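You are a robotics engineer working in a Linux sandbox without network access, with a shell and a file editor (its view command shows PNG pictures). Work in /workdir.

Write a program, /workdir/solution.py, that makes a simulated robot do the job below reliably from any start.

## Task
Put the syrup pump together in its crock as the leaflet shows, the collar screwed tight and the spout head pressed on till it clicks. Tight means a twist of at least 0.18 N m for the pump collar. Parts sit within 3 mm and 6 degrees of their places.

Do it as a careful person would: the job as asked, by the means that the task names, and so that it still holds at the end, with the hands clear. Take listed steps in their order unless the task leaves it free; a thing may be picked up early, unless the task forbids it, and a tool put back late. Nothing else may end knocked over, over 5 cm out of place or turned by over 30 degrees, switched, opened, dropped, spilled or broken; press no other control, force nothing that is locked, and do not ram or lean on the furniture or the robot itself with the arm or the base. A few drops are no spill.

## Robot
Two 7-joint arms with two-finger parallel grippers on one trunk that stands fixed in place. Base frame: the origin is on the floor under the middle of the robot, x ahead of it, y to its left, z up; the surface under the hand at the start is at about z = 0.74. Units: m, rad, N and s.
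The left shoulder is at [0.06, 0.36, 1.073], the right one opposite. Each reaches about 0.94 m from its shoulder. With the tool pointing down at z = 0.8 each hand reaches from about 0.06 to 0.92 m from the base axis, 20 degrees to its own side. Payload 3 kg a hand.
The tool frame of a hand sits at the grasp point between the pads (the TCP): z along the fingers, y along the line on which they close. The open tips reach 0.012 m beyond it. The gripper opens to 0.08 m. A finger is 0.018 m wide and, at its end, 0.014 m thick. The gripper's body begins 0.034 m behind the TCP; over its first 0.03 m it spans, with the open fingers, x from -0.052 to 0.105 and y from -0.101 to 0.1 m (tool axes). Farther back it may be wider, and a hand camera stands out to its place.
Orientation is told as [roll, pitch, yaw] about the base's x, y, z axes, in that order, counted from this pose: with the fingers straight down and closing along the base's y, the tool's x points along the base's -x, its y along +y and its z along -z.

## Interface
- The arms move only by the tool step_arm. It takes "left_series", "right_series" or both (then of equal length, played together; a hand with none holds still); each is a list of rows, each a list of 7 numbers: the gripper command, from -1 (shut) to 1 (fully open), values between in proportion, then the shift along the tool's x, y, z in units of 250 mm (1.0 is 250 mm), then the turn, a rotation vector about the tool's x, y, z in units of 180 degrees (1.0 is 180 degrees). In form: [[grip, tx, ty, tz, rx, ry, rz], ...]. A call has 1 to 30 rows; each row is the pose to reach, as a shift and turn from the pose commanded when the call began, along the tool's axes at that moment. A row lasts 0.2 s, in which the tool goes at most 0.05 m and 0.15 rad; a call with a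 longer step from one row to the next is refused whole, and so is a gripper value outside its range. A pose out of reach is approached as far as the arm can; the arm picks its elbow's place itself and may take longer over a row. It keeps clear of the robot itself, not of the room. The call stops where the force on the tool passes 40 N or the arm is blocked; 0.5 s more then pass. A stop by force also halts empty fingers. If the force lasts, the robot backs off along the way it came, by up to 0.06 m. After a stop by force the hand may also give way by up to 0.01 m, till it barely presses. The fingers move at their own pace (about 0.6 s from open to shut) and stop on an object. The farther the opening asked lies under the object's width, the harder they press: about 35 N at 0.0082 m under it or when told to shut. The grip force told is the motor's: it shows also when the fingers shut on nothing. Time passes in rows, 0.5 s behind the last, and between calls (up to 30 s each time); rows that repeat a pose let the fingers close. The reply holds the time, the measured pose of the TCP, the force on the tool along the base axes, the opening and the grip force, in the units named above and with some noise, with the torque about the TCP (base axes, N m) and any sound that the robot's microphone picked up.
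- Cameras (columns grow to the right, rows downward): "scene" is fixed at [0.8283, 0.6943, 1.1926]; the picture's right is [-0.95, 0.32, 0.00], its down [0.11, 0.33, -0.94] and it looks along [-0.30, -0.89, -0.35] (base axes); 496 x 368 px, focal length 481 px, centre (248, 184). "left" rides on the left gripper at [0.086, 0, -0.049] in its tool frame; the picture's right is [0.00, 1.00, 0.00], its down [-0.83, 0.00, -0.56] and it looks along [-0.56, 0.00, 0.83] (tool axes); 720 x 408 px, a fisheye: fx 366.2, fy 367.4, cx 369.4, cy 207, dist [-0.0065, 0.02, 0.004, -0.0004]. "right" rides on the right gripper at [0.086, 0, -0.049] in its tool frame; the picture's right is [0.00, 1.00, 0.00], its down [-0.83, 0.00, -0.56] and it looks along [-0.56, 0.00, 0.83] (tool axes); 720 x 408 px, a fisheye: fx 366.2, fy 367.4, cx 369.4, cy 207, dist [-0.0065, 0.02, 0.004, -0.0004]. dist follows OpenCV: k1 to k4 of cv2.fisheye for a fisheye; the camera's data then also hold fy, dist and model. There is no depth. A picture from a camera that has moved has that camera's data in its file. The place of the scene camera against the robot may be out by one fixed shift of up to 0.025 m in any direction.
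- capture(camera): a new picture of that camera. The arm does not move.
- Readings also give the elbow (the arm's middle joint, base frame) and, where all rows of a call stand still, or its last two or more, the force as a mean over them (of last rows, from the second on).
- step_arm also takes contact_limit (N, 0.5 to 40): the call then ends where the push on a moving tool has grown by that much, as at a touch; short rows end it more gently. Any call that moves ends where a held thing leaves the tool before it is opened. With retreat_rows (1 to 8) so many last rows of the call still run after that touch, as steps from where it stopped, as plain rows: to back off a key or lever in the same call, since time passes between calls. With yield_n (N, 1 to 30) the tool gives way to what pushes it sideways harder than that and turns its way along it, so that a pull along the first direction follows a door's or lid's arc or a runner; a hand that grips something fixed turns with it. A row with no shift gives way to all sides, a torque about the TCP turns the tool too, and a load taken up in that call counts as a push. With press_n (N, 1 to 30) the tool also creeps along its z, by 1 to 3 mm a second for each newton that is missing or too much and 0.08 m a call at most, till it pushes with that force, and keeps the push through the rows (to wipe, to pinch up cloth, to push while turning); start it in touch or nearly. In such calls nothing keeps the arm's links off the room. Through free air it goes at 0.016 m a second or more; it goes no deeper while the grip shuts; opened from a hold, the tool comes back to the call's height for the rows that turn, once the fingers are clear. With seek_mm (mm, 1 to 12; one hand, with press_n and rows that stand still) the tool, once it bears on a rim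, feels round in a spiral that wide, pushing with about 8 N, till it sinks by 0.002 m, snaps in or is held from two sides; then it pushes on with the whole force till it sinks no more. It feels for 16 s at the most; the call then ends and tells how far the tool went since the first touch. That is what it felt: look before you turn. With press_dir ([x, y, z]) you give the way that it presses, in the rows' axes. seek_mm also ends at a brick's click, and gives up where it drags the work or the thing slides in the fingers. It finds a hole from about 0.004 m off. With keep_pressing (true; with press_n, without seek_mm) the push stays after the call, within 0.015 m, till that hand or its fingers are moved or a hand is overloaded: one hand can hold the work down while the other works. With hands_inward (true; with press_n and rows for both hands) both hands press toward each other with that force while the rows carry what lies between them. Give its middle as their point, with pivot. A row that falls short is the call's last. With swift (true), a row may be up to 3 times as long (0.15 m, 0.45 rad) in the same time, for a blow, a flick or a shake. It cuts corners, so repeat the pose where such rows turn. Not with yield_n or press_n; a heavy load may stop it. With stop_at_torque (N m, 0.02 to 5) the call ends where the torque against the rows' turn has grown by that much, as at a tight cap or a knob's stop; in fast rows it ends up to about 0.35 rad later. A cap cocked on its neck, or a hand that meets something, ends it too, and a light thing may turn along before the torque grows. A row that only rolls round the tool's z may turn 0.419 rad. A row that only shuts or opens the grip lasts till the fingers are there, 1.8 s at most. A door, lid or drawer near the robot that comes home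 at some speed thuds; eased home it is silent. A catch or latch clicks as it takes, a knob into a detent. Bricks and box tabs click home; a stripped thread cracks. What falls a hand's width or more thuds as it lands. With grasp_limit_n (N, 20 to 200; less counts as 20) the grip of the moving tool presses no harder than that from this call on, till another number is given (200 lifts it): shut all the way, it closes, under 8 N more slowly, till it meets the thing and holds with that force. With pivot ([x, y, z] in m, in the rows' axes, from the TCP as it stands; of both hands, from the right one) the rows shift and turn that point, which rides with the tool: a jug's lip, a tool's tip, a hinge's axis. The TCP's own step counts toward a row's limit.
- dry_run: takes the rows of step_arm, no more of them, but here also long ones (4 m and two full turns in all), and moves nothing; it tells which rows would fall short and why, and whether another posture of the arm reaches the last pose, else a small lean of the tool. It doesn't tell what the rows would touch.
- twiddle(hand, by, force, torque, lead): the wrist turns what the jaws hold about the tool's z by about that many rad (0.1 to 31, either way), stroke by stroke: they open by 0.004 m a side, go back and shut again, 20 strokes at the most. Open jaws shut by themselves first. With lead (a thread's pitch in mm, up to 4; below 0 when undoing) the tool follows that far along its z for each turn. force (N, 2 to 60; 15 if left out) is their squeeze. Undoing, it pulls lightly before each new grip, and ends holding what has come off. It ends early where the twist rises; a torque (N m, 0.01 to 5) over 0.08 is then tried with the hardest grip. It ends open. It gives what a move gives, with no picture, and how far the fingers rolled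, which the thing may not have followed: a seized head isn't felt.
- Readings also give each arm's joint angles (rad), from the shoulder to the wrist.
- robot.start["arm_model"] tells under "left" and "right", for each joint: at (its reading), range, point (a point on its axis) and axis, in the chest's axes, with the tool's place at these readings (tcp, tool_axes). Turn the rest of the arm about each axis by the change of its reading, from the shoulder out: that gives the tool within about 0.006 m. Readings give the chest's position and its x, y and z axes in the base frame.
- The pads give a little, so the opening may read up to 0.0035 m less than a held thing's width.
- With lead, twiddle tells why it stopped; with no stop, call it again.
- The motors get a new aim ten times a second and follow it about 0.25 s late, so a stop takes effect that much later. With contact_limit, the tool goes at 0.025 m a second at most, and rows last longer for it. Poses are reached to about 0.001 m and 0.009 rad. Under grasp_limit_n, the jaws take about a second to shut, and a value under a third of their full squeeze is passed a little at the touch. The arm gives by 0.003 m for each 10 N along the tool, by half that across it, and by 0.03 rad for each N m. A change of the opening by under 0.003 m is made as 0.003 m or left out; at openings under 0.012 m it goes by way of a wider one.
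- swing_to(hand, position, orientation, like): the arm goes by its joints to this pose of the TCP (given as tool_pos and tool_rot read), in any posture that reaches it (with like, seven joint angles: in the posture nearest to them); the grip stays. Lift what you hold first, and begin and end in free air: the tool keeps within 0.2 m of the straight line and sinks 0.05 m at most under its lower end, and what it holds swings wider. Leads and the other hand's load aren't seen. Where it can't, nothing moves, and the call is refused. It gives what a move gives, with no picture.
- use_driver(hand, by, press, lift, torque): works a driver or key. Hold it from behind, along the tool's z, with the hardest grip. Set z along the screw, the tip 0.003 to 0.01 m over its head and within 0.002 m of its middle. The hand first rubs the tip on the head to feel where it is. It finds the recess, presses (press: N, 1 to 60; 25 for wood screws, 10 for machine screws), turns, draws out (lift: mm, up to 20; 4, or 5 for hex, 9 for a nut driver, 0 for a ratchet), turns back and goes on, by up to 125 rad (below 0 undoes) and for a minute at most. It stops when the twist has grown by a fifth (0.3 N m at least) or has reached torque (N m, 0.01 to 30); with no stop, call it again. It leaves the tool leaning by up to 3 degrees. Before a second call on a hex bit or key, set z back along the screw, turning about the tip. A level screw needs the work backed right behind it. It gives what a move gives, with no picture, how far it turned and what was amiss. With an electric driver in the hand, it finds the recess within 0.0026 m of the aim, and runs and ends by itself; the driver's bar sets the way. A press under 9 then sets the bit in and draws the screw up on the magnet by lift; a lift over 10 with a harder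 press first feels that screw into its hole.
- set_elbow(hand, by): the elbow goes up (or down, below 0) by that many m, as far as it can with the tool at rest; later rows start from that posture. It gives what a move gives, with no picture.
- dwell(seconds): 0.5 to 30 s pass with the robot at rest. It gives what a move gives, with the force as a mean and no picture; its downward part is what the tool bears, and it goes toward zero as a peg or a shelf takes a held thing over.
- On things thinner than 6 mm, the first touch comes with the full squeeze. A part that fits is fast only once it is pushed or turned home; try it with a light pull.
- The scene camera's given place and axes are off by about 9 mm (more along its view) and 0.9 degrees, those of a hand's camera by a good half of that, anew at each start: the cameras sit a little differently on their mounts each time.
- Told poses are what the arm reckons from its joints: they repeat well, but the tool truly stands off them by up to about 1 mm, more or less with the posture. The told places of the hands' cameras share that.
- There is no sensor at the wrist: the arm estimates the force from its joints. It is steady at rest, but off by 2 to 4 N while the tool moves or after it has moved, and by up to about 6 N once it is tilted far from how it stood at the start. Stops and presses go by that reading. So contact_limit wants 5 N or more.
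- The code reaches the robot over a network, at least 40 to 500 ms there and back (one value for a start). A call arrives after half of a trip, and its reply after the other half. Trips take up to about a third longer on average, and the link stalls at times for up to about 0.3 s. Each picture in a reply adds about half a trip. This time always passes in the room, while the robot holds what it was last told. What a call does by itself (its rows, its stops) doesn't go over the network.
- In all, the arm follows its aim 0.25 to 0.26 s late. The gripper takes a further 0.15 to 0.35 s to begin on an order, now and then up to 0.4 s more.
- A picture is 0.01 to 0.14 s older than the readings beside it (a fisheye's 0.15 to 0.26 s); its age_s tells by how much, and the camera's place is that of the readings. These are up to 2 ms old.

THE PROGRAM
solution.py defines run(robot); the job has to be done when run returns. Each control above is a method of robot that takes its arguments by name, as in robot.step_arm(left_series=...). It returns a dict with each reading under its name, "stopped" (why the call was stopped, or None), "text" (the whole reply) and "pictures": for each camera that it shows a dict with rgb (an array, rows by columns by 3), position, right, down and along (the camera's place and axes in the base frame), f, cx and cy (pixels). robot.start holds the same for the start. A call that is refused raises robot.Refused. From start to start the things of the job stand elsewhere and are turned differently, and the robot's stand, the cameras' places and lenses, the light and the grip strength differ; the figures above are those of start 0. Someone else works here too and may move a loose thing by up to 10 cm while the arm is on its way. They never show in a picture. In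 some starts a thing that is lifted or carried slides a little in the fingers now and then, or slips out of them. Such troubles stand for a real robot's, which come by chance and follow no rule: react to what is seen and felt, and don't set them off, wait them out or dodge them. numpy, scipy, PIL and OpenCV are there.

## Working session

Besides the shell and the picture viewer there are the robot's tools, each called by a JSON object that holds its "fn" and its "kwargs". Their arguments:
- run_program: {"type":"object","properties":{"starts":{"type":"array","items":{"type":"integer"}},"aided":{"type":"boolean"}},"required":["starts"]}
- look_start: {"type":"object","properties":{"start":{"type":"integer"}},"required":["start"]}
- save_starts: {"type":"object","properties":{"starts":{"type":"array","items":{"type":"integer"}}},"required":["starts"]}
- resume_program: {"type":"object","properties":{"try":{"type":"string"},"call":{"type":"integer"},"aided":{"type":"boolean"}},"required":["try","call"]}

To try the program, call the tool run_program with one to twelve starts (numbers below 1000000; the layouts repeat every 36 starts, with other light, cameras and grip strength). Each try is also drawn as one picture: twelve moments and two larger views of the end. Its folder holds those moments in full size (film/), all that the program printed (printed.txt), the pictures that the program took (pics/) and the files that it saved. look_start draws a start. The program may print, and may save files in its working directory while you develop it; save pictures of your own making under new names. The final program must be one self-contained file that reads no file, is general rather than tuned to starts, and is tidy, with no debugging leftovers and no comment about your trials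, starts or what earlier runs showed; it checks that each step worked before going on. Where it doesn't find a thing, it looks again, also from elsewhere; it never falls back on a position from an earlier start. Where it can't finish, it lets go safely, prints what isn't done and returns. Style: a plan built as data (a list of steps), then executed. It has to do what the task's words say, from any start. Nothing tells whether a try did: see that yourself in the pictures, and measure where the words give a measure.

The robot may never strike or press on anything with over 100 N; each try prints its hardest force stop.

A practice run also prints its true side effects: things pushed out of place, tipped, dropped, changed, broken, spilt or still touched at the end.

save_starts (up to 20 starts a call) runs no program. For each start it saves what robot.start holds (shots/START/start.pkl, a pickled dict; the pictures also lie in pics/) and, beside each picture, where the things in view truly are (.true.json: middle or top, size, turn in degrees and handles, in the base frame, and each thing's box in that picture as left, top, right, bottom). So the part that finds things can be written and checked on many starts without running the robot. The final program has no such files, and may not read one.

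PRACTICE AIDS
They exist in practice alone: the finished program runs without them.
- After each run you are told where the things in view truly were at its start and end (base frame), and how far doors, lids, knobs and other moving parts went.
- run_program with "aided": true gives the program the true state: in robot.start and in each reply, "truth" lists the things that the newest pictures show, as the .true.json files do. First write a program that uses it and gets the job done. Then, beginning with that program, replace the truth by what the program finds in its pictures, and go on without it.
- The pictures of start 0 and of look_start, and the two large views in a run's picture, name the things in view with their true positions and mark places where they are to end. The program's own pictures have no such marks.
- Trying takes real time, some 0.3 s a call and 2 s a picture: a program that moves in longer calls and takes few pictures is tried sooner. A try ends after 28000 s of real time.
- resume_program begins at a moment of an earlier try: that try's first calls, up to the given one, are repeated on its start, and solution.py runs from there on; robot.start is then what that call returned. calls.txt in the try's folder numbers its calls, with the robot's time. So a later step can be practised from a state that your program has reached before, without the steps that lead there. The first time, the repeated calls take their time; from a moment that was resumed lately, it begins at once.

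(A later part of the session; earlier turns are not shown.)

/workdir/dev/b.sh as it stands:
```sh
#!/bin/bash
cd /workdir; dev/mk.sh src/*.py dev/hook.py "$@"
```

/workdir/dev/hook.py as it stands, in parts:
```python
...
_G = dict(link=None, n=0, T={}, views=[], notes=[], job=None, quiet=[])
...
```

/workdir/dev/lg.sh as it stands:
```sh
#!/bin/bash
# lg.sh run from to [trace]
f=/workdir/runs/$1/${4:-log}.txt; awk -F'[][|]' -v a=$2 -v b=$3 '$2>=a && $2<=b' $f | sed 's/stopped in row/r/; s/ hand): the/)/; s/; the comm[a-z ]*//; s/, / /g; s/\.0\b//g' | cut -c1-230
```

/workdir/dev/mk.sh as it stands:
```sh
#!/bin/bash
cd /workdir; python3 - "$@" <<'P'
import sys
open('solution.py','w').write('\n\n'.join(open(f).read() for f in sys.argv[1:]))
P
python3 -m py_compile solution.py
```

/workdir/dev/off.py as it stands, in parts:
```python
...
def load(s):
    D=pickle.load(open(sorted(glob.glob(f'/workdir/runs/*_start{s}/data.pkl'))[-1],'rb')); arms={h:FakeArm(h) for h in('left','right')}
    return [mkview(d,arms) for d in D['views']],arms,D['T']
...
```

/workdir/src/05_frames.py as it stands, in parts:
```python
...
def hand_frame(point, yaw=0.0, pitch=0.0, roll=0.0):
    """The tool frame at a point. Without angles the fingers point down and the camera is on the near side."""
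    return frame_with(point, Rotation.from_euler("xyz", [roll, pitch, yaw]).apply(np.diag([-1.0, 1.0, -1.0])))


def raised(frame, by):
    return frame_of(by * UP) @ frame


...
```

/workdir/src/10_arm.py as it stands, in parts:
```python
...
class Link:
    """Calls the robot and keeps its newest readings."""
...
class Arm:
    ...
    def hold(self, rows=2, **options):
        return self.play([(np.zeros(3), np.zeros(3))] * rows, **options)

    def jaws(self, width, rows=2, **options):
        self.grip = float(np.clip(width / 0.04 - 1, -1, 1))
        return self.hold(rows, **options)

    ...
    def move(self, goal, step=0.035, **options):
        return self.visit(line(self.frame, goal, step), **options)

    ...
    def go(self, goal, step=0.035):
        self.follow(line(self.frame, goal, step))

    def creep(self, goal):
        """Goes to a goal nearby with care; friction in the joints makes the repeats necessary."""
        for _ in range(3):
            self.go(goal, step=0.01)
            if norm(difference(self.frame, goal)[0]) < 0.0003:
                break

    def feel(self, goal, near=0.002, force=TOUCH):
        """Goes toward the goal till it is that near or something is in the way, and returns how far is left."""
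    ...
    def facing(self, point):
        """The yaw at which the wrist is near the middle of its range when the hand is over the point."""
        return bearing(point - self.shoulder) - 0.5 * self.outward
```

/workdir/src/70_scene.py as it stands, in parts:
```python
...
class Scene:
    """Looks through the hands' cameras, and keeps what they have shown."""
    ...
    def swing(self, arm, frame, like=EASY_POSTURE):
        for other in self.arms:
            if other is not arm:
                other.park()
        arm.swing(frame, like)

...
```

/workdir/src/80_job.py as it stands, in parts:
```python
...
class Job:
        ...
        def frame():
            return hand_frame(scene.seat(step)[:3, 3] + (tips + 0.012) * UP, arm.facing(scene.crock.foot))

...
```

```bash
cd /workdir && ls -lt dev | head -50; ls runs | awk -F_ '{print $1}' | uniq -c | tr '\n' ' '; ls; for f in dev/x[1-4].py; do echo "== $f"; cat $f | cut -c1-220; done
```

```text
total 272
-rw-r--r-- 1 agent agent   154 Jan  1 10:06 r2.py
-rw-r--r-- 1 agent agent   147 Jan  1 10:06 ed.py
-rw-r--r-- 1 agent agent  5987 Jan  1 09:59 x10.py
-rw-r--r-- 1 agent agent  4352 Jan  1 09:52 x9.py
-rw-r--r-- 1 agent agent  2730 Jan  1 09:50 x8.py
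-rw-r--r-- 1 agent agent  2666 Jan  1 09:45 x7.py
-rw-r--r-- 1 agent agent  1584 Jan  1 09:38 x6.py
-rw-r--r-- 1 agent agent  2976 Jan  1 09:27 x5.py
-rw-r--r-- 1 agent agent  1144 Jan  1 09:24 s1.py
-rw-r--r-- 1 agent agent  1712 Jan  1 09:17 x4.py
-rw-r--r-- 1 agent agent  2098 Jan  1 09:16 x3.py
-rw-r--r-- 1 agent agent   383 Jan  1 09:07 r1.py
-rw-r--r-- 1 agent agent   895 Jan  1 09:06 m1.py
-rw-r--r-- 1 agent agent  4205 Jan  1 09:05 off.py
-rw-r--r-- 1 agent agent  4915 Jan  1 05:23 hook.py
-rw-r--r-- 1 agent agent   503 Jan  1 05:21 v4.py
-rw-r--r-- 1 agent agent   842 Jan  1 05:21 v3.py
-rw-r--r-- 1 agent agent   481 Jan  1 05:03 v2.py
-rw-r--r-- 1 agent agent  1184 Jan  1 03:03 g1.py
-rw-r--r-- 1 agent agent   711 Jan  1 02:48 f3.py
-rw-r--r-- 1 agent agent   846 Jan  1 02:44 f2.py
-rw-r--r-- 1 agent agent  1031 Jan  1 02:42 f1.py
-rw-r--r-- 1 agent agent   662 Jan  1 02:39 f0.py
-rw-r--r-- 1 agent agent  1787 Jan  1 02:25 x2.py
-rw-r--r-- 1 agent agent  1741 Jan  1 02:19 x1.py
-rw-r--r-- 1 agent agent  1592 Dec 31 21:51 slips.py
-rwxr-xr-x 1 agent agent   229 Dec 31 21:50 lg.sh
-rw-r--r-- 1 agent agent   190 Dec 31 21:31 sub.py
-rw-r--r-- 1 agent agent   482 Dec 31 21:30 v.py
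-rwxr-xr-x 1 agent agent    61 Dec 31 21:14 b.sh
-rw-r--r-- 1 agent agent   671 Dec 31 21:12 t21.py
-rw-r--r-- 1 agent agent  1217 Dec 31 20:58 t20.py
-rw-r--r-- 1 agent agent  1077 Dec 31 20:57 t17.py
-rw-r--r-- 1 agent agent  1923 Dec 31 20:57 t15.py
-rw-r--r-- 1 agent agent   754 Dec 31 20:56 t19.py
-rw-r--r-- 1 agent agent   975 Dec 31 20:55 t18.py
-rw-r--r-- 1 agent agent  1816 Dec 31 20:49 t16.py
-rw-r--r-- 1 agent agent  1067 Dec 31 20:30 t1.py
-rw-r--r-- 1 agent agent   642 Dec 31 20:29 t14.py
-rw-r--r-- 1 agent agent   676 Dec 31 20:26 t13.py
-rw-r--r-- 1 agent agent   992 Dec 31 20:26 t12.py
-rw-r--r-- 1 agent agent  1737 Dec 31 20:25 t11.py
-rw-r--r-- 1 agent agent  1860 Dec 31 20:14 t10.py
-rw-r--r-- 1 agent agent   794 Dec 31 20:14 t7.py
-rw-r--r-- 1 agent agent   270 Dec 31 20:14 t9.py
-rw-r--r-- 1 agent agent  1067 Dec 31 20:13 t8.py
-rw-r--r-- 1 agent agent  1758 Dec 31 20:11 t6.py
-rw-r--r-- 1 agent agent  1174 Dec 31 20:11 shapes.py
-rw-r--r-- 1 agent agent   864 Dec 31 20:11 t5.py
      1 002       1 004       1 005       1 006       1 007       1 008       1 009       1 010       1 011       1 012       2 013       1 014       1 015       1 016       1 017       1 018       1 019       1 020       1 021       2 022      12 023       3 024       1 025       1 026       1 027       1 028       1 029       1 030       2 032       6 033       1 034       1 035       1 036       1 037       1 038       4 039       4 040      12 041       1 042       1 043       1 044       1 045       1 046       3 047       1 048       1 049       1 050       1 051       1 052       3 053       3 054       6 055 __pycache__
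dev
old
pics
runs
shots
solution.py
src
src_bak1
start0
tab.py
tab.txt
== dev/x1.py
def run(robot):
    link = Link(robot); _G['link'] = link
    link.readings['arm_model'] = _pk.load(open('/workdir/shots/4/start.pkl', 'rb'))['arm_model']
    arm = min((Arm(link, s) for s in ('left', 'right')), key=lambda a: a.frame[2, 3]); arm.grip = 0.058 / 0.04 - 1
    arm.hold(1); rng = np.random.default_rng(1)
    def st():
        t = _G['T']['neck seal']; return f"(tip{(arm.frame[2, 3] - 0.768) * 1e3:.1f} w{arm.opening * 1e3:.0f} z{(t['centre'][2] - 0.759) * 1e3:.0f} t{t['tilt']} r{(_G['T']['valve rest']['centre'][2] - 0.75) * 1e3:.0f})"
    home = arm.frame
    global note
    note = lambda *a, **k: None
    for tips, speed, force in TRIALS:
        t = _G['T']['neck seal']
        if t['tilt'] > 3 or t['centre'][2] > 0.7605: print('not seated', t['centre'], t['tilt']); break
        g = home.copy(); g[:3, 3] = [*(t['centre'][:2] + rng.uniform(-0.0005, 0.0005, 2)), 0.768]
        arm.creep(raised(g, 0.012)); arm.creep(raised(g, tips / 1e3)); s = f'{tips} {speed} {force}: '
        arm.jaws(0, 4, grasp_limit_n=force); s += st()
        arm.move(raised(g, 0.007), step=speed / 1e3); s += ' pop' + st()
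        arm.hold(3)
        if arm.opening < 0.024: arm.move(raised(g, 0.02), step=0.005)
        s += ' end' + st()
        print(s)
        t = _G['T']['neck seal']
        if t['centre'][2] > 0.768:
            if t['tilt'] > 15 and t['tilt'] < 165: break
            g[:2, 3] += np.array(_G['T']['valve rest']['centre'][:2]) + Rotation.from_euler('z', _G['T']['valve rest']['yaw'], degrees=True).apply([0.032, 0, 0])[:2] - t['centre'][:2]
            arm.creep(raised(g, 0.02 - (t['centre'][2] - 0.7645))); arm.jaws(0.03, 3)
        arm.jaws(0.058, 4)
TRIALS = [(2, 0.3, 20), (1.5, 0.3, 20), (2.5, 0.3, 20)] * 4
== dev/x2.py
def run(robot):
    job = Job(robot); scene = job.scene
    job.prepare(); rng = np.random.default_rng(int(scene.crock.foot[0] * 1e6))
    out = []
    for step in [PLAN[k] for k in (2, 8, 7, 6, 5, 4, 3)]:
        job.to_do = [step]
        try:
            t = _G['T'][_KN[step.kind.name]]
            if step.kind not in scene.loose or norm(np.array(t['centre'][:2]) - scene.loose[step.kind].foot[:2]) > 0.035: continue
            grasp = job.take(step, scene.seat(step), []); arm = grasp.arm
            home = raised(scene.seat(step, grasp.spin) @ inv(grasp.held), 0.178 - step.seat)
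            was = arm.follow
            def follow(frames):
                k = int(len(frames) * rng.uniform(0.1, 0.8)) + 1; frames = frames[:k + 2][:30]; start = arm.frame
                rows = [[arm.grip if i < k - 2 else float(step.gape / 0.04 - 1), *map(float, s @ start[:3, :3] / 0.25), *map(float, t / np.pi)] for i, (s, t) in enumerate(difference(start, f) for f in frames)]
                job.link.call('step_arm', **{arm.side + '_series': rows})
            arm.follow = follow
            scene.carry_over(arm, home, grasp.putting_posture); arm.follow = was
            p = arm.frame[:3, 3]; arm.jaws(0.08); arm.rise(); job.link.call('dwell', seconds=3); scene.look(arm)
            t = _G['T'][_KN[step.kind.name]]; out.append(f"{step.kind.name[:5]} z{p[2] - 0.74:.2f} d{norm(p[:2] - t['centre'][:2]):.2f} t{t['tilt']} z{t['centre'][2]}")
        except Trouble as e:
            note('TROUBLE', e)
            for arm in scene.arms: arm.jaws(0.08); arm.rise()
    print('; '.join(out))
    note('final sweep')
    for arm in scene.arms: scene.sweep(arm)
    _pk.dump(dict(views=_G['views'], mounts={a.side: a.mount for a in scene.arms}, notes=_G['notes']), open('views.pkl', 'wb'))
== dev/x3.py
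def run(robot):
    link = Link(robot); _G['link'] = link
    link.readings['arm_model'] = _pk.load(open('/workdir/shots/11/start.pkl', 'rb'))['arm_model']
    arm = min((Arm(link, s) for s in ('left', 'right')), key=lambda a: a.frame[2, 3]); arm.grip = 0.058 / 0.04 - 1
    arm.hold(1); rng = np.random.default_rng(SEED)
    def st():
        t = _G['T']['neck seal']; d = (np.array(t['centre']) - arm.frame[:3, 3]) @ arm.frame[:3, :3] * 1e3
        return f"({(arm.frame[2, 3] - 0.768) * 1e3:.1f} w{arm.opening * 1e3:.0f} g{arm.read('gripper_force'):.0f} z{(t['centre'][2] - 0.759) * 1e3:.0f} t{t['tilt']} r{(_G['T']['valve rest']['centre'][2] - 0.75) * 1e3:.0f
    home = arm.frame
    global note
    note = lambda *a, **k: None
    def postxy():
        r = _G['T']['valve rest']; return np.array(r['centre'][:2]) + Rotation.from_euler('z', r['yaw'], degrees=True).apply([0.032, 0, 0])[:2]
    for tips in TRIALS:
        t = _G['T']['neck seal']
        if 3 < t['tilt'] < 177 or t['centre'][2] > 0.7605: print('not seated', t['centre'], t['tilt']); break
        post = np.array(t['centre'][:2]); off = post - postxy()
        g = home.copy(); g[:3, 3] = [*(post + rng.uniform(-0.0005, 0.0005, 2)), 0.768]
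        arm.creep(raised(g, tips / 1e3)); s = f'{tips}: '
        arm.jaws(0.0275, 4, grasp_limit_n=20)
        for z in (2.5, 3.5, 4.5, 5.5, 6.5):
            arm.move(raised(g, (tips + z) / 1e3), step=0.0003); arm.hold(2); s += st()
            if arm.opening < 0.032: break
        arm.jaws(0.031, 3); s += ' ease' + st()
        arm.creep(raised(g, 0.0058)); s += st()
        arm.jaws(0, 4); s += ' shut' + st()
        if arm.opening < 0.024: arm.move(raised(g, 0.016), step=0.002); s += st()
        print(s)
        t = _G['T']['neck seal']
        if t['centre'][2] > 0.7625:
            if 25 < t['tilt'] < 155: break
            f = frame_of((*(postxy() + off - t['centre'][:2]), 0.7648 - t['centre'][2])) @ arm.frame
            arm.creep(f); arm.jaws(0.03, 3); arm.jaws(0.036, 3); arm.jaws(0.041, 3)
        arm.jaws(0.058, 4)
TRIALS = [-0.5, 0, -1, 0.5] * 3; SEED = 1
== dev/x4.py
def run(robot):
    link = Link(robot); _G['link'] = link
    link.readings['arm_model'] = _pk.load(open('/workdir/shots/11/start.pkl', 'rb'))['arm_model']
    arm = Arm(link, 'right'); arm.grip = 0.058 / 0.04 - 1
    arm.hold(1); rng = np.random.default_rng(1)
    def st():
        t = _G['T']['neck seal']; d = (np.array(t['centre']) - arm.frame[:3, 3]) @ arm.frame[:3, :3] * 1e3
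        return f"({(arm.frame[2, 3] - 0.752) * 1e3:.1f} w{arm.opening * 1e3:.1f} g{arm.read('gripper_force'):.1f} z{(t['centre'][2] - 0.743) * 1e3:.0f} xy{d[0]:.0f},{d[1]:.0f} t{t['tilt']})"
    home = arm.frame
    global note
    note = lambda *a, **k: None
    for width in (39, 37, 34, 30, 26, 22, 0):
        t = _G['T']['neck seal']
        g = home.copy(); g[:3, 3] = [*t['centre'][:2], 0.752]
        arm.creep(raised(g, 0.012)); arm.creep(raised(g, 0.0008)); s = f'{width}: '
        arm.jaws(width / 1e3, 4, grasp_limit_n=20); s += st()
        arm.move(raised(g, 0.008), step=0.001); s += st()
        arm.hold(20); s += st(); link.call('capture', camera='right')
        arm.move(raised(g, 0.001), step=0.002)
        arm.jaws(0.058, 4); print(s)
    arm.go(raised(arm.frame, 0.012)); arm.jaws(0, 4)
    for dx, dy in [(0, 0), (1, 0), (0, 1), (2, 0), (0, 2), (-2, -2)]:
        t = _G['T']['neck seal']
        g = home.copy(); g[:3, 3] = [*t['centre'][:2], 0.752]; g = g @ frame_of((dx / 1e3, dy / 1e3, 0))
        arm.creep(raised(g, 0.012)); arm.feel(raised(g, 0.002)); arm.creep(raised(g, 0.002)); s = f'in {dx} {dy}: ' + st()
        arm.jaws(0.02, 4); s += st()
        arm.move(raised(g, 0.012), step=0.002); arm.hold(5); s += st()
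        arm.feel(raised(g, 0.002), 0.001); arm.let_go(0); s += st(); print(s)
```

```bash
cd /workdir && for f in dev/x8.py dev/x10.py; do echo "== $f"; cat $f | cut -c1-240; done
```

```text
== dev/x8.py
def run(robot):
    link = Link(robot); _G['link'] = link
    link.readings['arm_model'] = _pk.load(open('/workdir/shots/11/start.pkl', 'rb'))['arm_model']
    arm = min((Arm(link, s) for s in ('left', 'right')), key=lambda a: a.frame[2, 3]); arm.grip = 0.058 / 0.04 - 1
    arm.hold(1); rng = np.random.default_rng(SEED)
    T = lambda n='neck seal': _G['T'][n]
    def postxy():
        r = T('valve rest'); return np.array(r['centre'][:2]) + Rotation.from_euler('z', r['yaw'], degrees=True).apply([0.032, 0, 0])[:2]
    def st():
        t = T(); return f"({(arm.frame[2, 3] - 0.768) * 1e3:.1f} w{arm.opening * 1e3:.1f} g{arm.read('gripper_force'):.0f} z{(t['centre'][2] - 0.759) * 1e3:.0f} t{min(t['tilt'], 180 - t['tilt'])} r{(T('valve rest')['centre'][2] - 0.75) * 1e
    home = arm.frame
    global note
    note = lambda *a, **k: None
    off = np.array(T()['centre'][:2]) - postxy()
    def at(xy, tips, yaw=0): g = home @ frame_of(turn=yaw * UP); g[:3, 3] = [*xy, tips + 0.012]; return g
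    def reset():
        for k in range(4):
            t = T(); post = postxy() + off; d = np.array(t['centre'][:2]) - post; tilt = min(t['tilt'], 180 - t['tilt'])
            if tilt < 3 and norm(d) < 0.003 and t['centre'][2] < 0.7605 and arm.opening > 0.05: return k
            if arm.opening < 0.026 and t['centre'][2] > arm.frame[2, 3] - 0.016 and tilt < 20:
                for z in (0.77, 0.7648): arm.creep(frame_of((*(post - T()['centre'][:2]), z - T()['centre'][2])) @ arm.frame)
                for w in (0.03, 0.036, 0.041, 0.058): arm.jaws(w, 3)
            elif norm(d) < 0.007 and tilt < 20:
                arm.jaws(0.058, 3); arm.move(at(post, 0.7575)); arm.jaws(0.041, 3); arm.jaws(0.058, 3)
        return None
    def st():
        t = T(); d = (np.array(t['centre']) - arm.frame[:3, 3]) @ arm.frame[:3, :3] * 1e3
        return f"(w{arm.opening * 1e3:.1f} x{d[0]:.0f} z{12 - d[2]:.0f} t{min(t['tilt'], 180 - t['tilt'])} r{(T('valve rest')['centre'][2] - 0.75) * 1e3:.0f})"
    for tips, speed in TRIALS:
        rel = wrap(12 * (bearing(home[:3, 0]) - np.radians(T()['yaw'] + PHASE + rng.uniform(-3, 3)))) / 12
        g = at(postxy() + off + rng.uniform(-0.0005, 0.0005, 2), 0.756, rel)
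        arm.move(raised(g, 0.008)); arm.creep(raised(g, tips / 1e3)); s = f'{tips} {speed}: '
        arm.jaws(0, 4, grasp_limit_n=20); s += f'{arm.opening * 1e3:.1f}'
        stop = arm.move(raised(g, 0.0075), step=speed / 1e3); arm.hold(2); s += st() + ('S' if stop else '')
        if arm.opening < 0.026: arm.move(raised(g, 0.016), step=0.002)
        k = reset(); print(s, k)
        if k is None: print(T()); break
TRIALS = [(1.3, 0.3), (0.3, 0.3), (1.3, 1), (0.3, 1), (-0.7, 0.3)] * 5; SEED = 1; PHASE = 15
== dev/x10.py
def run(robot):
    link = Link(robot); _G['link'] = link; global note
    note = lambda *a, **k: None
    S = Scene(link); T = lambda n='neck seal': _G['T'][n]
    for a in sorted(S.arms, key=lambda arm: -abs(arm.frame[1, 3])): a.park()
    arm = S.arms[0]; S.look_from(arm, hand_frame((0.55, 0.2, 1.1), pitch=0.3)); arm.hold(1)
    def postxy():
        r = T('valve rest'); return np.array(r['centre'][:2]) + Rotation.from_euler('z', r['yaw'], degrees=True).apply([0.032, 0, 0])[:2]
    off = np.array(T()['centre'][:2]) - postxy(); yaw0 = arm.facing(np.array(T()['centre'])); rng = np.random.default_rng(int(T()['centre'][0] * 1e3) + SEED)
    def at(xy, tips, yaw=0): return hand_frame((*xy, tips + 0.012), yaw0 + yaw)
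    def tilt(): return min(T()['tilt'], 180 - T()['tilt'])
    def soft(g, near=0.001):
        if arm.feel(g, near, 8) > 0.004: raise Trouble('blocked')
    arm.swing(at(postxy(), 0.85)); arm.jaws(0.058); arm.go(at(postxy(), 0.89)); soft(at(postxy(), 0.775))
    cand = postxy() + np.stack(np.meshgrid(*[np.arange(-0.2, 0.2, 0.01)] * 2), -1).reshape(-1, 2)
    room = np.min([norm(cand - t['centre'][:2], axis=1) - max(t['size'][:2]) / 2 - (0.125 if t['foot_top_z'][1] > 0.775 else 0.07) for n, t in _G['T'].items() if n != 'neck seal'], axis=0)
    spot = cand[(np.minimum(room, 0) - 0.05 * norm(cand - postxy(), axis=1)).argmax()]; print('spot', spot, room[(cand == spot).all(1)])
    def hop(g):
        arm.go(raised(arm.frame, 0.012), step=0.004); arm.go(raised(arm.frame, 0.93 - arm.frame[2, 3])); arm.go(raised(g, 0.93 - g[2, 3])); arm.go(g)
    def up(): return T()['centre'][2] > 0.748 and T()['foot_top_z'][0] > 0.745
    def release(width):
        arm.jaws(width, 3); arm.move(raised(arm.frame, 0.7525 - arm.frame[2, 3]), step=0.001); arm.move(raised(arm.frame, 0.04), step=0.005)
    def lay():
        d = at(spot, 0.743); rel = (np.array(T()['centre']) - arm.frame[:3, 3]) @ arm.frame[:3, 1]; side = rng.choice([-1, 1])
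        hop(d @ frame_of((0, side * 0.03, -0.04))); left = arm.feel(d, 0.001, 10); s = '>' + ('' if abs(rel) < 0.005 else '+' if rel * side > 0 else '-') + (f'L{left * 1e3:.0f}' if left > 0.002 else '')
        release(0.058 if arm.opening > 0.012 else 0.018)
        return s + ('STUCK' if up() else f't{tilt()}' if tilt() > 2 else '')
    def reset():
        s = ''
        for k in range(8):
            t = T(); post = postxy() + off; d = np.array(t['centre'][:2]) - post; rel = np.array(t['centre']) - arm.frame[:3, 3]
            if tilt() < 3 and norm(d) < 0.003 and t['centre'][2] < 0.7605 and arm.opening > 0.05: return s, True
            if up() and arm.opening < 0.026 and arm.frame[2, 3] > 0.78 and norm(rel) < 0.04 and arm.read('gripper_force') < 5:
                soft(raised(arm.frame, 0.7525 - arm.frame[2, 3]), 0.001); arm.move(raised(arm.frame, 0.04), step=0.005); s += ' again' + ('STUCK' if up() else '')
            elif norm(d) < 0.0045 and tilt() < 15:
                arm.jaws(0.058, 3); arm.move(at(post, 0.775, rng.uniform(-1.2, 1.2))); soft(raised(arm.frame, -0.017)); arm.jaws(0.041, 3); arm.jaws(0.058, 3)
            elif norm(d) < 0.025 and tilt() < 50:
                a = np.radians(tilt()); arm.jaws(0.058, 3); arm.move(raised(arm.frame, 0.80 - arm.frame[2, 3])); arm.jaws(0.02, 3)
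                g = at(t['centre'][:2] - unit(d) * 0.0183 * np.cos(a), t['centre'][2] + 0.0183 * np.sin(a) - 0.0025, wrap(2 * (bearing(d) + np.pi / 2 - yaw0)) / 2)
                arm.move(raised(g, 0.02)); soft(g); arm.jaws(0, 4); s += ' W' + lay()
            elif tilt() < 3 and not up() and norm(np.array(t['centre'][:2]) - spot) < 0.05:
                for _ in range(2):
                    g = at(T()['centre'][:2], 0.7425, rng.uniform(-0.3, 0.3)); arm.move(raised(g, 0.02)); arm.jaws(0, 3); arm.creep(raised(g, 0.006)); arm.move(g, step=0.002); arm.jaws(0.02, 4)
                    arm.move(raised(g, 0.012), step=0.003); arm.hold(5); s += ' i' + ('' if up() else 'LOST'); arm.move(g, step=0.002); release(0)
                    if up(): s += 'STUCK'; break
                if up(): continue
                g = at(T()['centre'][:2], 0.7405); arm.jaws(0.058, 3); arm.move(raised(g, 0.01)); soft(g); arm.jaws(0, 4); hop(at(post, 0.785))
                for z in (0.77, 0.7648): arm.creep(frame_of((*(post - T()['centre'][:2]), z - T()['centre'][2])) @ arm.frame)
                for w in (0.03, 0.036, 0.041, 0.058): arm.jaws(w, 3)
            else: return s + ' lost', False
        return s + ' gave up', False
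    for n in range(COUNT):
        name = rng.choice(list(V)); tips, speed, phase = V[name]
        rel = wrap(12 * (np.radians(T()['yaw'] + phase + rng.uniform(-3, 3)) - yaw0)) / 12
        g = at(postxy() + off + rng.uniform(-0.0005, 0.0005, 2), 0.756, rel); r0 = np.array(T('valve rest')['centre'])
        arm.move(raised(arm.frame, 0.78 - arm.frame[2, 3])); arm.move(raised(g, 0.012)); soft(raised(g, tips / 1e3 + 0.001)); arm.creep(raised(g, tips / 1e3))
        arm.jaws(0, 4, grasp_limit_n=20); w0 = arm.opening
        for _ in range(2):
            stop = arm.move(raised(g, 0.007), step=speed / 1e3) or ''
            if arm.frame[2, 3] > g[2, 3] + 0.006 or '40 N' in stop: break
        arm.hold(2)
        if arm.opening < 0.026: arm.move(raised(g, 0.016), step=0.002)
        t = T(); d = norm(np.array(t['centre'][:2]) - postxy() - off) * 1e3; held = t['centre'][2] > 0.764 and 0.002 < arm.opening < 0.026
        s = f'{name} {w0 * 1e3:.1f} ' + (('ok' if arm.opening > 0.012 else 'wall') + (f'{tilt()}' if tilt() > 8 else '') if held else f'w{arm.opening * 1e3:.0f}d{d:.0f}t{tilt()}')
        moved = norm(T('valve rest')['centre'] - r0) * 1e3; s += (f' r{moved:.0f}' if moved > 4 else '') + ('F' if '40 N' in stop else '')
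        try:
            if held: s += lay()
            k, go = reset()
        except Trouble as e: k, go = str(e), False
        print(s + k, end=' | ')
        if not go: break
V = dict(A=(0.5, 0.3, 15), F=(0.5, 0.3, 0)); SEED = 2; COUNT = 14
```

```bash
cd /workdir && cat dev/v.py; dev/lg.sh 055_start8 60 200 | cut -c1-200; ls runs/055_start8 runs/055_start8/film
```

```text
exec(open('/workdir/dev/off.py').read())
# v.py run zoom idx[:name] ...
ims=[]
for a in sys.argv[1:]:
    if '_start' in a: V,arms,N=loadr(a); continue
    if a.startswith('z'): zoom=float(a[1:]); continue
    i,_,n=a.partition(':'); v=V[int(i)]; P=v.hand[:3,3] if not n else (lambda t:[*t['centre'][:2],t['foot_top_z'][1]])([t for k,t in v.d['T'].items() if n in k][0])
    ims.append(crop(v,P,zoom=zoom)); cv2.putText(ims[-1],a,(4,14),0,0.5,(255,255,0))
show(ims,min(4,len(ims)))
[113|154|v25] calibrated left 0.783 [0.6363 -0.001 0.74]
[113|154|v25] crock 0.8026 [0.1 0.2 0] || T [0.636 0 0.809] tilt 0 yaw -135 z [0.74 0.878] err [0.3 -0.8 -0] dyaw -135
[113|154|v25] found neck seal 0.8964 [0.6823 0.1612 0.756] || T [0.683 0.162 0.759] tilt 0 yaw -122 z [0.756 0.762] err [-0.7 -0.8 0]
[113|154|v25] found barrel 0.76 [0.9291 0.2011 0.74] || T [0.929 0.201 0.796] tilt 0 yaw -104 z [0.74 0.852] err [0.1 0.1 0]
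[113|154|v25] found ball 0.9492 [0.7491 0.2799 0.74] || T [0.75 0.281 0.748] tilt 0 yaw 26 z [0.74 0.756] err [-0.9 -1.1 0]
[113|154|v25] found spring 0.7514 [0.7189 -0.0407 0.74] || T [0.719 -0.04 0.765] tilt 0 yaw 40 z [0.74 0.79] err [-0.1 -0.7 0]
[113|154|v25] found plunger 0.8403 [0.5652 0.0934 0.74] || T [0.566 0.095 0.779] tilt 0 yaw -173 z [0.74 0.819] err [-0.8 -1.6 0.5]
[113|154|v25] found collar 0.8919 [0.4611 -0.0821 0.74] || T [0.461 -0.081 0.752] tilt 0 yaw 124 z [0.74 0.764] err [0.1 -1.1 0]
[113|154|v25] found portion ring 0.852 [0.5581 -0.0696 0.74] || T [0.558 -0.068 0.747] tilt 0 yaw 152 z [0.74 0.755] err [0.1 -1.6 0.5]
[113|154|v25] found spout head 0.739 [0.465 0.0353 0.74] || T [0.486 0.017 0.755] tilt 0 yaw 47 z [0.74 0.771] err [-0.5 -0.9 0.5] dyaw -0.2
[113|154|v25] stand 32 0.3764
[113|154|v25] stand 28 0.2882
[113|154|v25] STEP neck seal False
[113|154|v25] grasp neck seal lay aside left 0.6616 0 0
[119|171|v26] confirm neck seal 0.9541 [0.6827 0.1611 0.756] || T [0.683 0.162 0.759] tilt 0 yaw -122 z [0.756 0.762] err [-0.3 -0.9 0]
[122|179|v27] confirm neck seal 0.8432 [0.6826 0.1614 0.756] || T [0.683 0.162 0.759] tilt 0 yaw -122 z [0.756 0.762] err [-0.4 -0.6 0]
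[129|190|v27] shut neck seal 0.0399 18.7
[130|194|v27]   stop step_arm r 17 (left) held thing left the toolNone [0.683 0.1611 0.7748] [-3.1 -1 0.7] 0.0213
[131|196|v27] holds neck seal 0.0053 || T [0.683 0.162 0.781] tilt 90 yaw -128 z [0.761 0.802]
[132|198|v27] carry 0.9339 0.8139 8
[135|208|v27]   stop step_arm r 21 (left) force on the tool changed by as much as was askedNone [0.4416 -0.0166 0.7548] [-2.1 1.2 1.6] 0.0053
[141|220|v27] holds neck seal 0 || T [0.442 -0.013 0.76] tilt 90 yaw -112 z [0.738 0.782]
[143|222|v27] MOVED neck seal [0.443 -0.012 0.76] [0.457 -0.016 0.757] 50
[145|225|v27] MOVED neck seal [0.456 -0.016 0.757] [0.467 -0.02 0.743] 0
[161|253|v30] examined neck seal 0.9394 [0.467 -0.0215 0.7428] 0 || T [0.467 -0.02 0.743] tilt 0 yaw -98 z [0.74 0.746]
[161|253|v30] grasp neck seal set down right 2.467 0 0
[167|266|v31] confirm neck seal 0.9015 [0.4668 -0.0208 0.74] || T [0.467 -0.02 0.743] tilt 0 yaw -98 z [0.74 0.746] err [-0.2 -0.8 0]
[170|274|v32] confirm neck seal 0.7958 [0.467 -0.0207 0.74] || T [0.467 -0.02 0.743] tilt 0 yaw -98 z [0.74 0.746] err [0 -0.7 0]
[176|288|v32] shut neck seal 0.0038 0
[178|290|v33] gripped neck seal [-0.4 -0.3 0] || T [0.467 -0.021 0.743] tilt 0 yaw -98 z [0.74 0.746] err [0.5 0.5 0]
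[179|291|v33] MOVED neck seal [0.467 -0.021 0.743] [0.467 -0.021 0.749] 0
[180|293|v33] holds neck seal 0.0042 || T [0.467 -0.021 0.749] tilt 0 yaw -98 z [0.746 0.752]
[181|294|v33] carry 0.9158 0.9158 7
[183|299|v33] holds neck seal 0.0042 || T [0.636 -0.003 0.906] tilt 0 yaw -54 z [0.903 0.909]
[185|300|v34] in hand 0.6488 [0 -0.2 -0.1] [0 -0 0] 0.4675 [0.1 -0.5 0.9]
[185|300|v34] held neck seal || T [0.636 -0.003 0.906] tilt 0 yaw -54 z [0.903 0.909] err [0 0.3 -0.2]
[185|300|v34] crock 0.7225 [0 -0.1 0] || T [0.636 0 0.809] tilt 0 yaw -135 z [0.74 0.878] err [0.4 -0.9 -0] dyaw -0.5
[188|303|v35] in hand 0.6465 [-0.2 0.3 0.1] [0 0 -0] 0.2603 [-0 -0.2 -22.6]
[188|303|v35] held neck seal || T [0.636 -0.001 0.901] tilt 0 yaw -53 z [0.898 0.904] err [-0.1 0.5 -0.1]
[188|303|v35] crock 0.7147 [-0.4 0.2 0] || T [0.636 0 0.809] tilt 0 yaw -135 z [0.74 0.878] err [0 -0.7 -0] dyaw -0.5
[192|308|v35]   stop step_arm r 6 (right) force on the tool changed by as much as was askedNone [0.6362 -0.0009 0.8904] [0.5 -0.5 -0.1] 0.0046
[193|310|v35]   stop step_arm r 4 (right) force on the tool changed by as much as was askedNone [0.6361 -0.0011 0.8906] [0.7 0 -0.1] 0.0046
[193|310|v35] lowered neck seal 2.822 [0.1 -0.2] || T [0.636 -0.001 0.881] tilt 0 yaw -53 z [0.878 0.884]
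[194|311|v35] holds neck seal 0.0046 || T [0.636 -0.001 0.881] tilt 0 yaw -53 z [0.878 0.884]
[199|320|v35] holds neck seal 0.0201 || T [0.636 0 0.879] tilt 1 yaw -49 z [0.875 0.882]
runs/055_start8:
calls.txt
film
film.png
log.txt
pics
printed.txt
solution.py
state_113.pkl
state_213.pkl
trace.txt
views.pkl

runs/055_start8/film:
00_0s.png
01_27s.png
02_50s.png
03_73s.png
04_97s.png
05_124s.png
06_147s.png
07_198s.png
08_247s.png
09_305s.png
10_384s.png
11_458s.png
```

```bash
cd /workdir && for r in runs/04[2-9]* runs/05[0-4]*; do echo "$r $(ls $r/pics 2>/dev/null | wc -l) $(head -c 150 $r/printed.txt | tr '\n' ' ')"; done; cat runs/045*/printed.txt | head -30
```

```text
runs/042_start11 6 [20|186|v1] TROUBLE the fingers don't hold the neck seal 
runs/043_start11 2 0.5 34: (tip0.9 w39.3 g18.1 z0 xy1,0 t0 r0)(tip3.8 w35.0 g5.8 z3 xy0,1 t8 r0)(tip5.6 w37.2 g13.7 z3 xy0,1 t8 r0)(tip6.5 w33.7 g0.5 z4 xy-1,1 t6 r0)(ti
runs/044_start11 6 0 0 20: (tip5.4 w16.2 g0 z0 xy1,-18 t0 r0)(tip6.2 w0.0 g9 z0 xy0,-15 t0 r0)(tip8.4 w0.0 g9 z0 xy0,-15 t0 r0)(tip11.3 w0.0 g8 z0 xy1,-15 t0 r0)(tip16.4
runs/045_start11 0 -0.5: (2.2 w39 g22 z2 t1 r0)(2.8 w39 g22 z2 t7 r0)(3.9 w39 g21 z3 t7 r0)(4.7 w39 g23 z3 t8 r0)(5.6 w39 g22 z3 t6 r0) ease(5.7 w39 g22 z3 t6 r0)(5.9 w3
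runs/046_start11 14 39: (1.3 w39.8 g0.0 z0 xy1,0 t0)(7.9 w39.8 g0.0 z0 xy-0,0 t0)(7.9 w39.8 g0.1 z0 xy-0,0 t0) 37: (0.5 w35.4 g0.8 z0 xy-0,0 t0)(7.9 w36.6 g0.1 z0 xy0,0 t
runs/047_start11 110 C: w39 z0 t0 d1 | w38 z3 t6 d3 STOP | w34 z3 t10 d4 | w58 z-1 t29 d8 rest 1mm 2deg > wall29 in wall41 in unseen 
runs/047_start13 160 C: w39 z0 t0 d1 | w33 z4 t3 d2 STOP | w36 z3 t8 d3 | w58 z1 t16 d5 rest 4mm 0deg > wall16 in[the neck seal is not where it was] in D: w39 z0 t0 d0 | w
runs/047_start6 120 C: w40 z0 t0 d1 | w33 z4 t1 d1 STOP | w33 z-1 t30 d9 | w58 z-1 t29 d8 rest 1mm -1deg > wall29 in[something is in the hand's way at the neck seal] in[s
runs/048_start11 2 20 20 2: 3.1/3.2  3.2/3.6  4.4/4.8  3.7/3.7  4.9/4.9  3.4/3.6 STUCK[3, -1, 12] STUCK[3, -1, 12] STUCK[2, -1, 12] STUCK[3, -1, 12]   
runs/049_start11 0 31 1.3: (4.6 w30 z7 t8)(5.7 w30 z5 t2)(6.4 w31 z4 t3) shut(6.6 w18 z5 t1)(16.3 w18 z15 t0) reset 1 33 1.3: (4.0 w35 z3 t9)(6.6 w32 z2 t11) shut(6.4 w6
runs/050_start11 0 40 1.3: (0.6 w39.9 g0 z0 t0 r0)(3.6 w39.9 g0 z0 t0 r0)(6.8 w39.9 g0 z0 t0 r0) 31(6.8 w30.9 g0 z0 t0 r0) shut(6.8 w0.0 g0 z0 t0 r0)t0 reset 1 39.5 1.3:
runs/051_start11 0 32:39.8(-120.0,-120.0) 29:39.6(-120.0,-119.0) 25:39.4(-120.0,-119.0) 22:39.3(-120.0,-119.0) 19:38.9(-119.0,-119.0) 15:38.6(-119.0,-120.0) 13:38.8(-120
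runs/052_start11 0 1.3 0.3: 38.6(w6.0 x0 z-2 t26 r0)S None {'name': 'neck seal', 'centre': [0.567, 0.025, 0.769], 'size': [0.041, 0.041, 0.006], 'yaw': -122.0, 'tilt': 2
runs/053_start25 8 lost F wall67 
runs/053_start30 8 Traceback (most recent call last):   File "<frozen runpy>", line 203, in _run_module_as_main   File "<frozen runpy>", line 88, in _run_code   File "/o
runs/053_start34 8 lost A wall23 okr9 C wall29r4 wall25r4 D w39d3t8r3 E wall26 wall66 F okr8 ok 
runs/054_start12 8 spot [0.6986 0.3322] [-0.0003] F 39.8 ok> iLOST iLOST | F 39.8 ok r4> iLOST i W>- iSTUCK again iLOST i | F 39.8 ok r4> iLOST iSTUCK lost | 
runs/054_start30 8 spot [0.6    0.2923] [0.002] A 38.8 okF> i i | A 38.6 wall28>+ i iSTUCK lost | 
runs/054_start34 8 spot [0.4785 0.1916] [0.0067] A 38.6 okthe left arm stopped: stopped in row 1 (left hand): the held thing left the tool; the commanded pose is now the
-0.5: (2.2 w39 g22 z2 t1 r0)(2.8 w39 g22 z2 t7 r0)(3.9 w39 g21 z3 t7 r0)(4.7 w39 g23 z3 t8 r0)(5.6 w39 g22 z3 t6 r0) ease(5.7 w39 g22 z3 t6 r0)(5.9 w39 g22 z3 t7 r0) shut(6.0 w39 g22 z3 t7 r0)
not seated [0.552, 0.031, 0.761] 7
```

```bash
cd /workdir && cat runs/046*/printed.txt | head -14; ls runs/046*/pics; python3 -c "
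import cv2,glob,numpy as np
fs=sorted(glob.glob('runs/046_start11/pics/*.png'))
print(fs)
ims=[cv2.imread(f) for f in fs]
ims=[cv2.resize(i[100:330,220:520],None,fx=1.5,fy=1.5,interpolation=cv2.INTER_CUBIC) for i in ims][:8]
while len(ims)%4: ims.append(ims[0]*0)
cv2.imwrite('pics/a.png',np.vstack([np.hstack(ims[k:k+4]) for k in range(0,len(ims),4)]))
"
```

```text
39: (1.3 w39.8 g0.0 z0 xy1,0 t0)(7.9 w39.8 g0.0 z0 xy-0,0 t0)(7.9 w39.8 g0.1 z0 xy-0,0 t0)
37: (0.5 w35.4 g0.8 z0 xy-0,0 t0)(7.9 w36.6 g0.1 z0 xy0,0 t0)(7.8 w36.6 g0.1 z0 xy0,0 t0)
34: (0.8 w33.8 g1.2 z0 xy1,-0 t0)(8.1 w33.5 g0.0 z0 xy-0,-1 t0)(8.1 w33.5 g0.0 z0 xy-0,-1 t0)
30: (1.0 w29.9 g0.3 z0 xy0,-0 t0)(8.0 w29.8 g0.1 z0 xy1,0 t0)(8.0 w29.8 g0.0 z0 xy1,0 t0)
26: (0.8 w26.2 g2.5 z0 xy-0,-0 t0)(7.9 w25.8 g1.1 z8 xy0,1 t16)(8.0 w25.8 g1.0 z8 xy0,1 t16)
22: (0.5 w22.6 g1.8 z0 xy-0,-0 t0)(8.4 w22.6 g2.1 z8 xy0,0 t1)(8.3 w22.6 g1.9 z8 xy0,0 t1)
0: (0.9 w17.7 g17.5 z0 xy-0,-0 t0)(7.5 w17.7 g18.1 z7 xy-1,0 t0)(7.5 w17.7 g18.4 z7 xy-1,0 t0)
in 0 0: (2.2 w0.0 g14.1 z0 xy-0,0 t0)(2.0 w3.1 g0.2 z0 xy1,0 t0)(11.9 w3.2 g0.0 z10 xy0,0 t0)(63.3 w0.0 g23.1 z0 xy0,-0 t0)
in 1 0: (2.3 w0.0 g23.8 z0 xy-1,1 t0)(2.2 w3.1 g0.1 z0 xy-0,1 t0)(11.3 w3.2 g0.1 z9 xy-0,-0 t0)(63.2 w0.0 g26.0 z0 xy0,0 t0)
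in 0 1: (1.9 w0.0 g26.3 z0 xy-1,0 t0)(1.8 w3.2 g0.0 z0 xy-1,-0 t0)(12.2 w3.4 g0.0 z10 xy-2,-0 t0)(63.4 w0.0 g26.9 z0 xy-0,-1 t0)
in 2 0: (2.0 w0.0 g26.4 z0 xy-1,-0 t0)(2.0 w3.2 g0.1 z0 xy-2,-0 t0)(12.1 w3.4 g0.0 z10 xy-3,-0 t0)(62.9 w0.0 g26.9 z0 xy-2,0 t0)
in 0 2: (0.5 w0.0 g26.3 z0 xy1,0 t0)(0.5 w3.2 g0.0 z0 xy2,0 t0)(11.3 w3.4 g0.1 z11 xy1,0 t0)(62.6 w0.0 g26.3 z0 xy-0,-0 t0)
in -2 -2: (4.5 w0.0 g26.6 z0 xy3,2 t0)(6.4 w20.1 g0.1 z0 xy2,4 t0)(6.2 w19.9 g0.1 z0 xy2,4 t0)(67.4 w0.0 g0.1 z0 xy1,2 t0)
185_right.json
185_right.png
199_right.json
199_right.png
212_right.json
212_right.png
225_right.json
225_right.png
238_right.json
238_right.png
252_right.json
252_right.png
263_right.json
263_right.png
['runs/046_start11/pics/185_right.png', 'runs/046_start11/pics/199_right.png', 'runs/046_start11/pics/212_right.png', 'runs/046_start11/pics/225_right.png', 'runs/046_start11/pics/238_right.png', 'runs/046_start11/pics/252_right.png', 'runs/046_start11/pics/263_right.png']
```

View /workdir/pics/a.png

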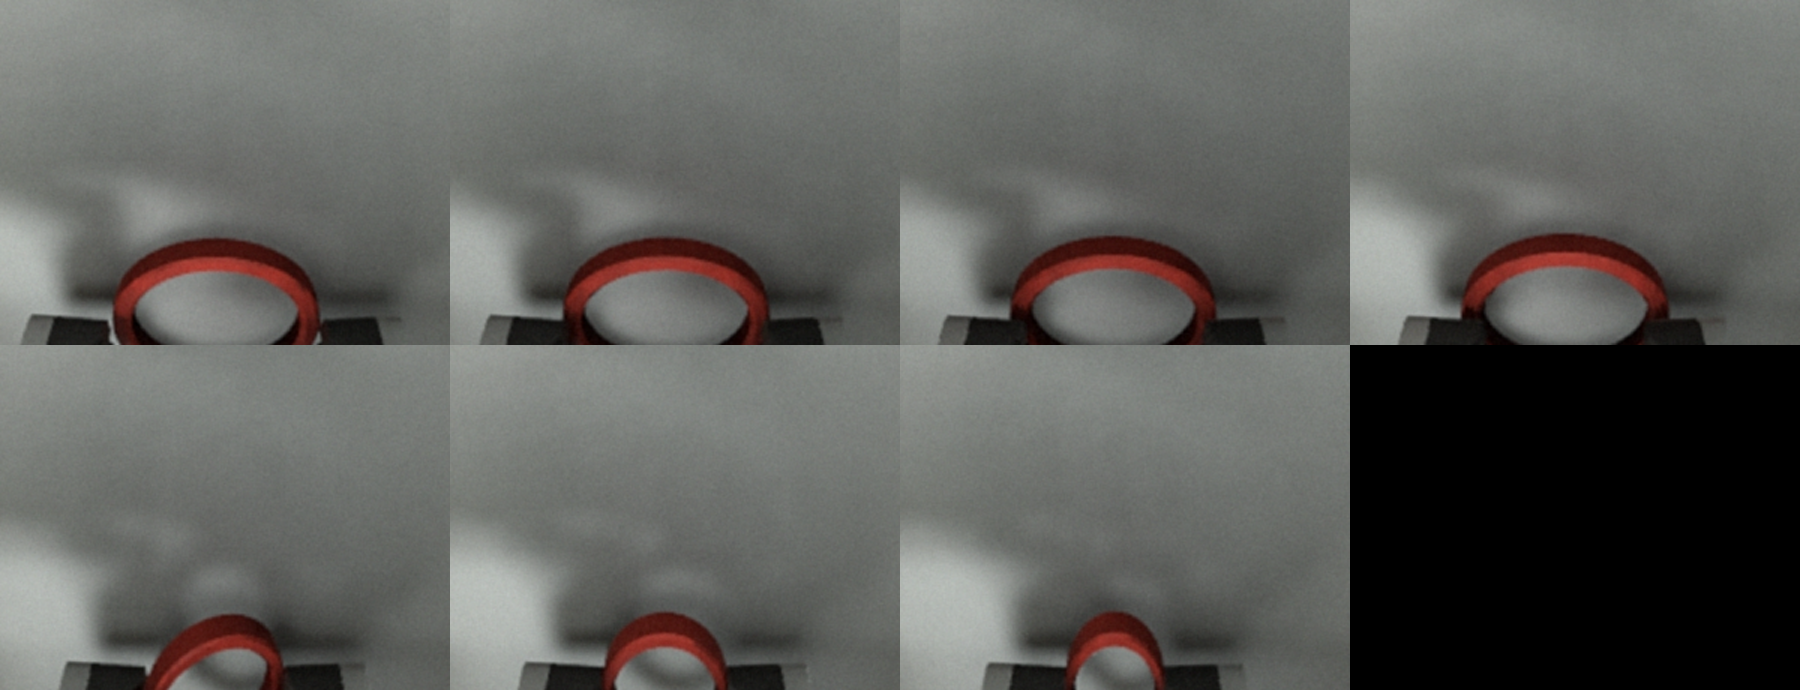

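```bash
cd /workdir && cat > dev/x11.py <<'EOF'
def run(robot):
    link = Link(robot); _G['link'] = link; global note
    link.readings['arm_model'] = _pk.load(open('/workdir/runs/055_start8/state_113.pkl', 'rb'))['model']
    _G['T'] = _pk.load(open('/workdir/runs/055_start8/state_113.pkl', 'rb'))['T']
    note = lambda *a, **k: None
    S = Scene(link); T = lambda n='neck seal': _G['T'][n]
    arm = S.arms[1]; arm.hold(1); rng = np.random.default_rng(SEED)
    neck = lambda: np.array(T('syrup crock')['centre'][:2]); yaw0 = arm.facing(np.array([*neck(), 0.9]))
    def at(xy, tips, yaw=0): return hand_frame((*xy, tips + 0.012), yaw0 + yaw)
    def tilt(): return min(T()['tilt'], 180 - T()['tilt'])
    def st():
        t = T(); d = np.array([*(t['centre'][:2] - neck()), 0]) @ arm.frame[:3, :3] * 1e3
        return f"({(arm.frame[2, 3] - 0.89) * 1e3:.1f} w{arm.opening * 1e3:.0f} xy{d[0]:.0f},{d[1]:.0f} z{(t['centre'][2] - 0.878) * 1e3:.0f} t{tilt()})"
    g = at(T()['centre'][:2], 0.7406); S.swing(arm, g); arm.jaws(0.058); arm.go(raised(g, 0.05)); arm.feel(raised(g, 0.002)); arm.creep(g); arm.jaws(0, 4, grasp_limit_n=20)
    arm.go(raised(g, 0.015), step=0.005); arm.go(raised(g, 0.18)); arm.go(at(neck(), 0.92))
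    for how in TRIALS:
        yaw = rng.uniform(-0.5, 0.5); arm.move(at(neck(), 0.888, yaw)); arm.hold(1)
        d = neck() - T()['centre'][:2] + rng.uniform(-0.001, 0.001, 2); g = at(arm.frame[:2, 3] + d, 0.878, yaw)
        arm.creep(raised(g, 0.007)); s = f'{how}: ' + st()
        arm.feel(raised(g, -0.002), 0.001); s += st()
        if how == 'slow':
            for w in (0.023, 0.027, 0.031, 0.035, 0.039, 0.044): arm.jaws(w, 2); s += st() if w in (0.027, 0.035) else ''
        arm.jaws(0.058, 3); s += st()
        if tilt() > 3 or T()['centre'][2] > 0.8795:
            for y in (0, 1.57):
                arm.move(at(neck(), 0.89, yaw - 0.0 + y * np.sign(-yaw))); arm.feel(at(neck(), 0.8785, yaw + y * np.sign(-yaw)), 0.001); arm.jaws(0.04, 3); arm.jaws(0.058, 3); s += ' c' + st()
        if tilt() > 25 or T()['centre'][2] < 0.87: print(s); break
        arm.move(at(neck(), 0.888, yaw)); arm.feel(at(neck(), 0.876, yaw), 0.001); arm.jaws(0, 4); s += ' re' + st(); arm.move(raised(arm.frame, 0.01), step=0.002); s += st()
        print(s)
        if not 0.012 < arm.opening < 0.026 or tilt() > 15: break
TRIALS = ['slow', 'fast'] * 4; SEED = 1
EOF
dev/b.sh dev/x11.py; sed -n 158,163p runs/055_start8/calls.txt | cut -c1-150
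```

```text
158 249.5 s swing_to
159 251.4 s step_arm
160 252.6 s dwell
161 252.8 s capture
162 258.1 s step_arm
163 260.6 s swing_to
```

{"fn": "resume_program", "kwargs": {"try": "055_start8", "call": 161, "aided": true}}

```text
start 8: the program crashed; ended at 280 s after 13 calls; force stops 0; side effects: none; picture: runs/056_start8/film.png
truly, at the start (base frame, m): neck seal middle [0.683, 0.162, 0.759], turned -122.0 degrees; pump barrel middle [0.929, 0.201, 0.796], turned -104.0 degrees; valve ball middle [0.75, 0.281, 0.748], turned 26.0 degrees; pump spring middle [0.719, -0.04, 0.765], turned 40.0 degrees; pump plunger middle [0.566, 0.095, 0.779], turned -173.0 degrees; portion ring middle [0.558, -0.068, 0.747], turned 152.0 degrees; pump collar middle [0.461, -0.081, 0.752], turned 124.0 degrees; spout head middle [0.486, 0.017, 0.755], turned 47.0 degrees; syrup crock middle [0.636, 0.0, 0.809], turned -135.0 degrees; valve rest middle [0.7, 0.189, 0.75], turned -122.0 degrees; syrup pump leaflet middle [0.827, -0.166, 0.873], turned -132.0 degrees
truly, at the end (base frame, m): neck seal middle [0.594, -0.005, 0.856], turned -83.0 degrees; pump barrel middle [0.929, 0.201, 0.796], turned -104.0 degrees; valve ball middle [0.75, 0.281, 0.748], turned 26.0 degrees; pump spring middle [0.719, -0.04, 0.765], turned 40.0 degrees; pump plunger middle [0.566, 0.095, 0.779], turned -173.0 degrees; portion ring middle [0.558, -0.068, 0.747], turned 152.0 degrees; pump collar middle [0.461, -0.081, 0.752], turned 124.0 degrees; spout head middle [0.486, 0.017, 0.755], turned 47.0 degrees; syrup crock middle [0.636, 0.0, 0.809], turned -135.0 degrees; syrup pump leaflet middle [0.827, -0.166, 0.873], turned -132.0 degrees; valve rest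 middle [0.699, 0.19, 0.75], turned -124.0 degrees; drying block middle [0.795, 0.131, 0.765], turned -135.0 degrees
Traceback (most recent call last):
  File "solution.py", line 1810, in run
    arm.go(raised(g, 0.015), step=0.005); arm.go(raised(g, 0.18)); arm.go(at(neck(), 0.92))
                                                                   ~~~~~~^^^^^^^^^^^^^^^^^^
  File "solution.py", line 198, in go
    self.follow(line(self.frame, goal, step))
    ~~~~~~~~~~~^^^^^^^^^^^^^^^^^^^^^^^^^^^^^^
  File "solution.py", line 195, in follow
    self.check(self.move(part[-1]) if stopped == FELL_SHORT else stopped)
    ~~~~~~~~~~^^^^^^^^^^^^^^^^^^^^^^^^^^^^^^^^^^^^^^^^^^^^^^^^^^^^^^^^^^^
  File "solution.py", line 189, in check
    raise Trouble(f"the {self.side} arm stopped: {stopped}")
<run_path>.Trouble: the right arm stopped: stopped in row 5 (right hand): the held thing left the tool; the commanded pose is now the measured one
```

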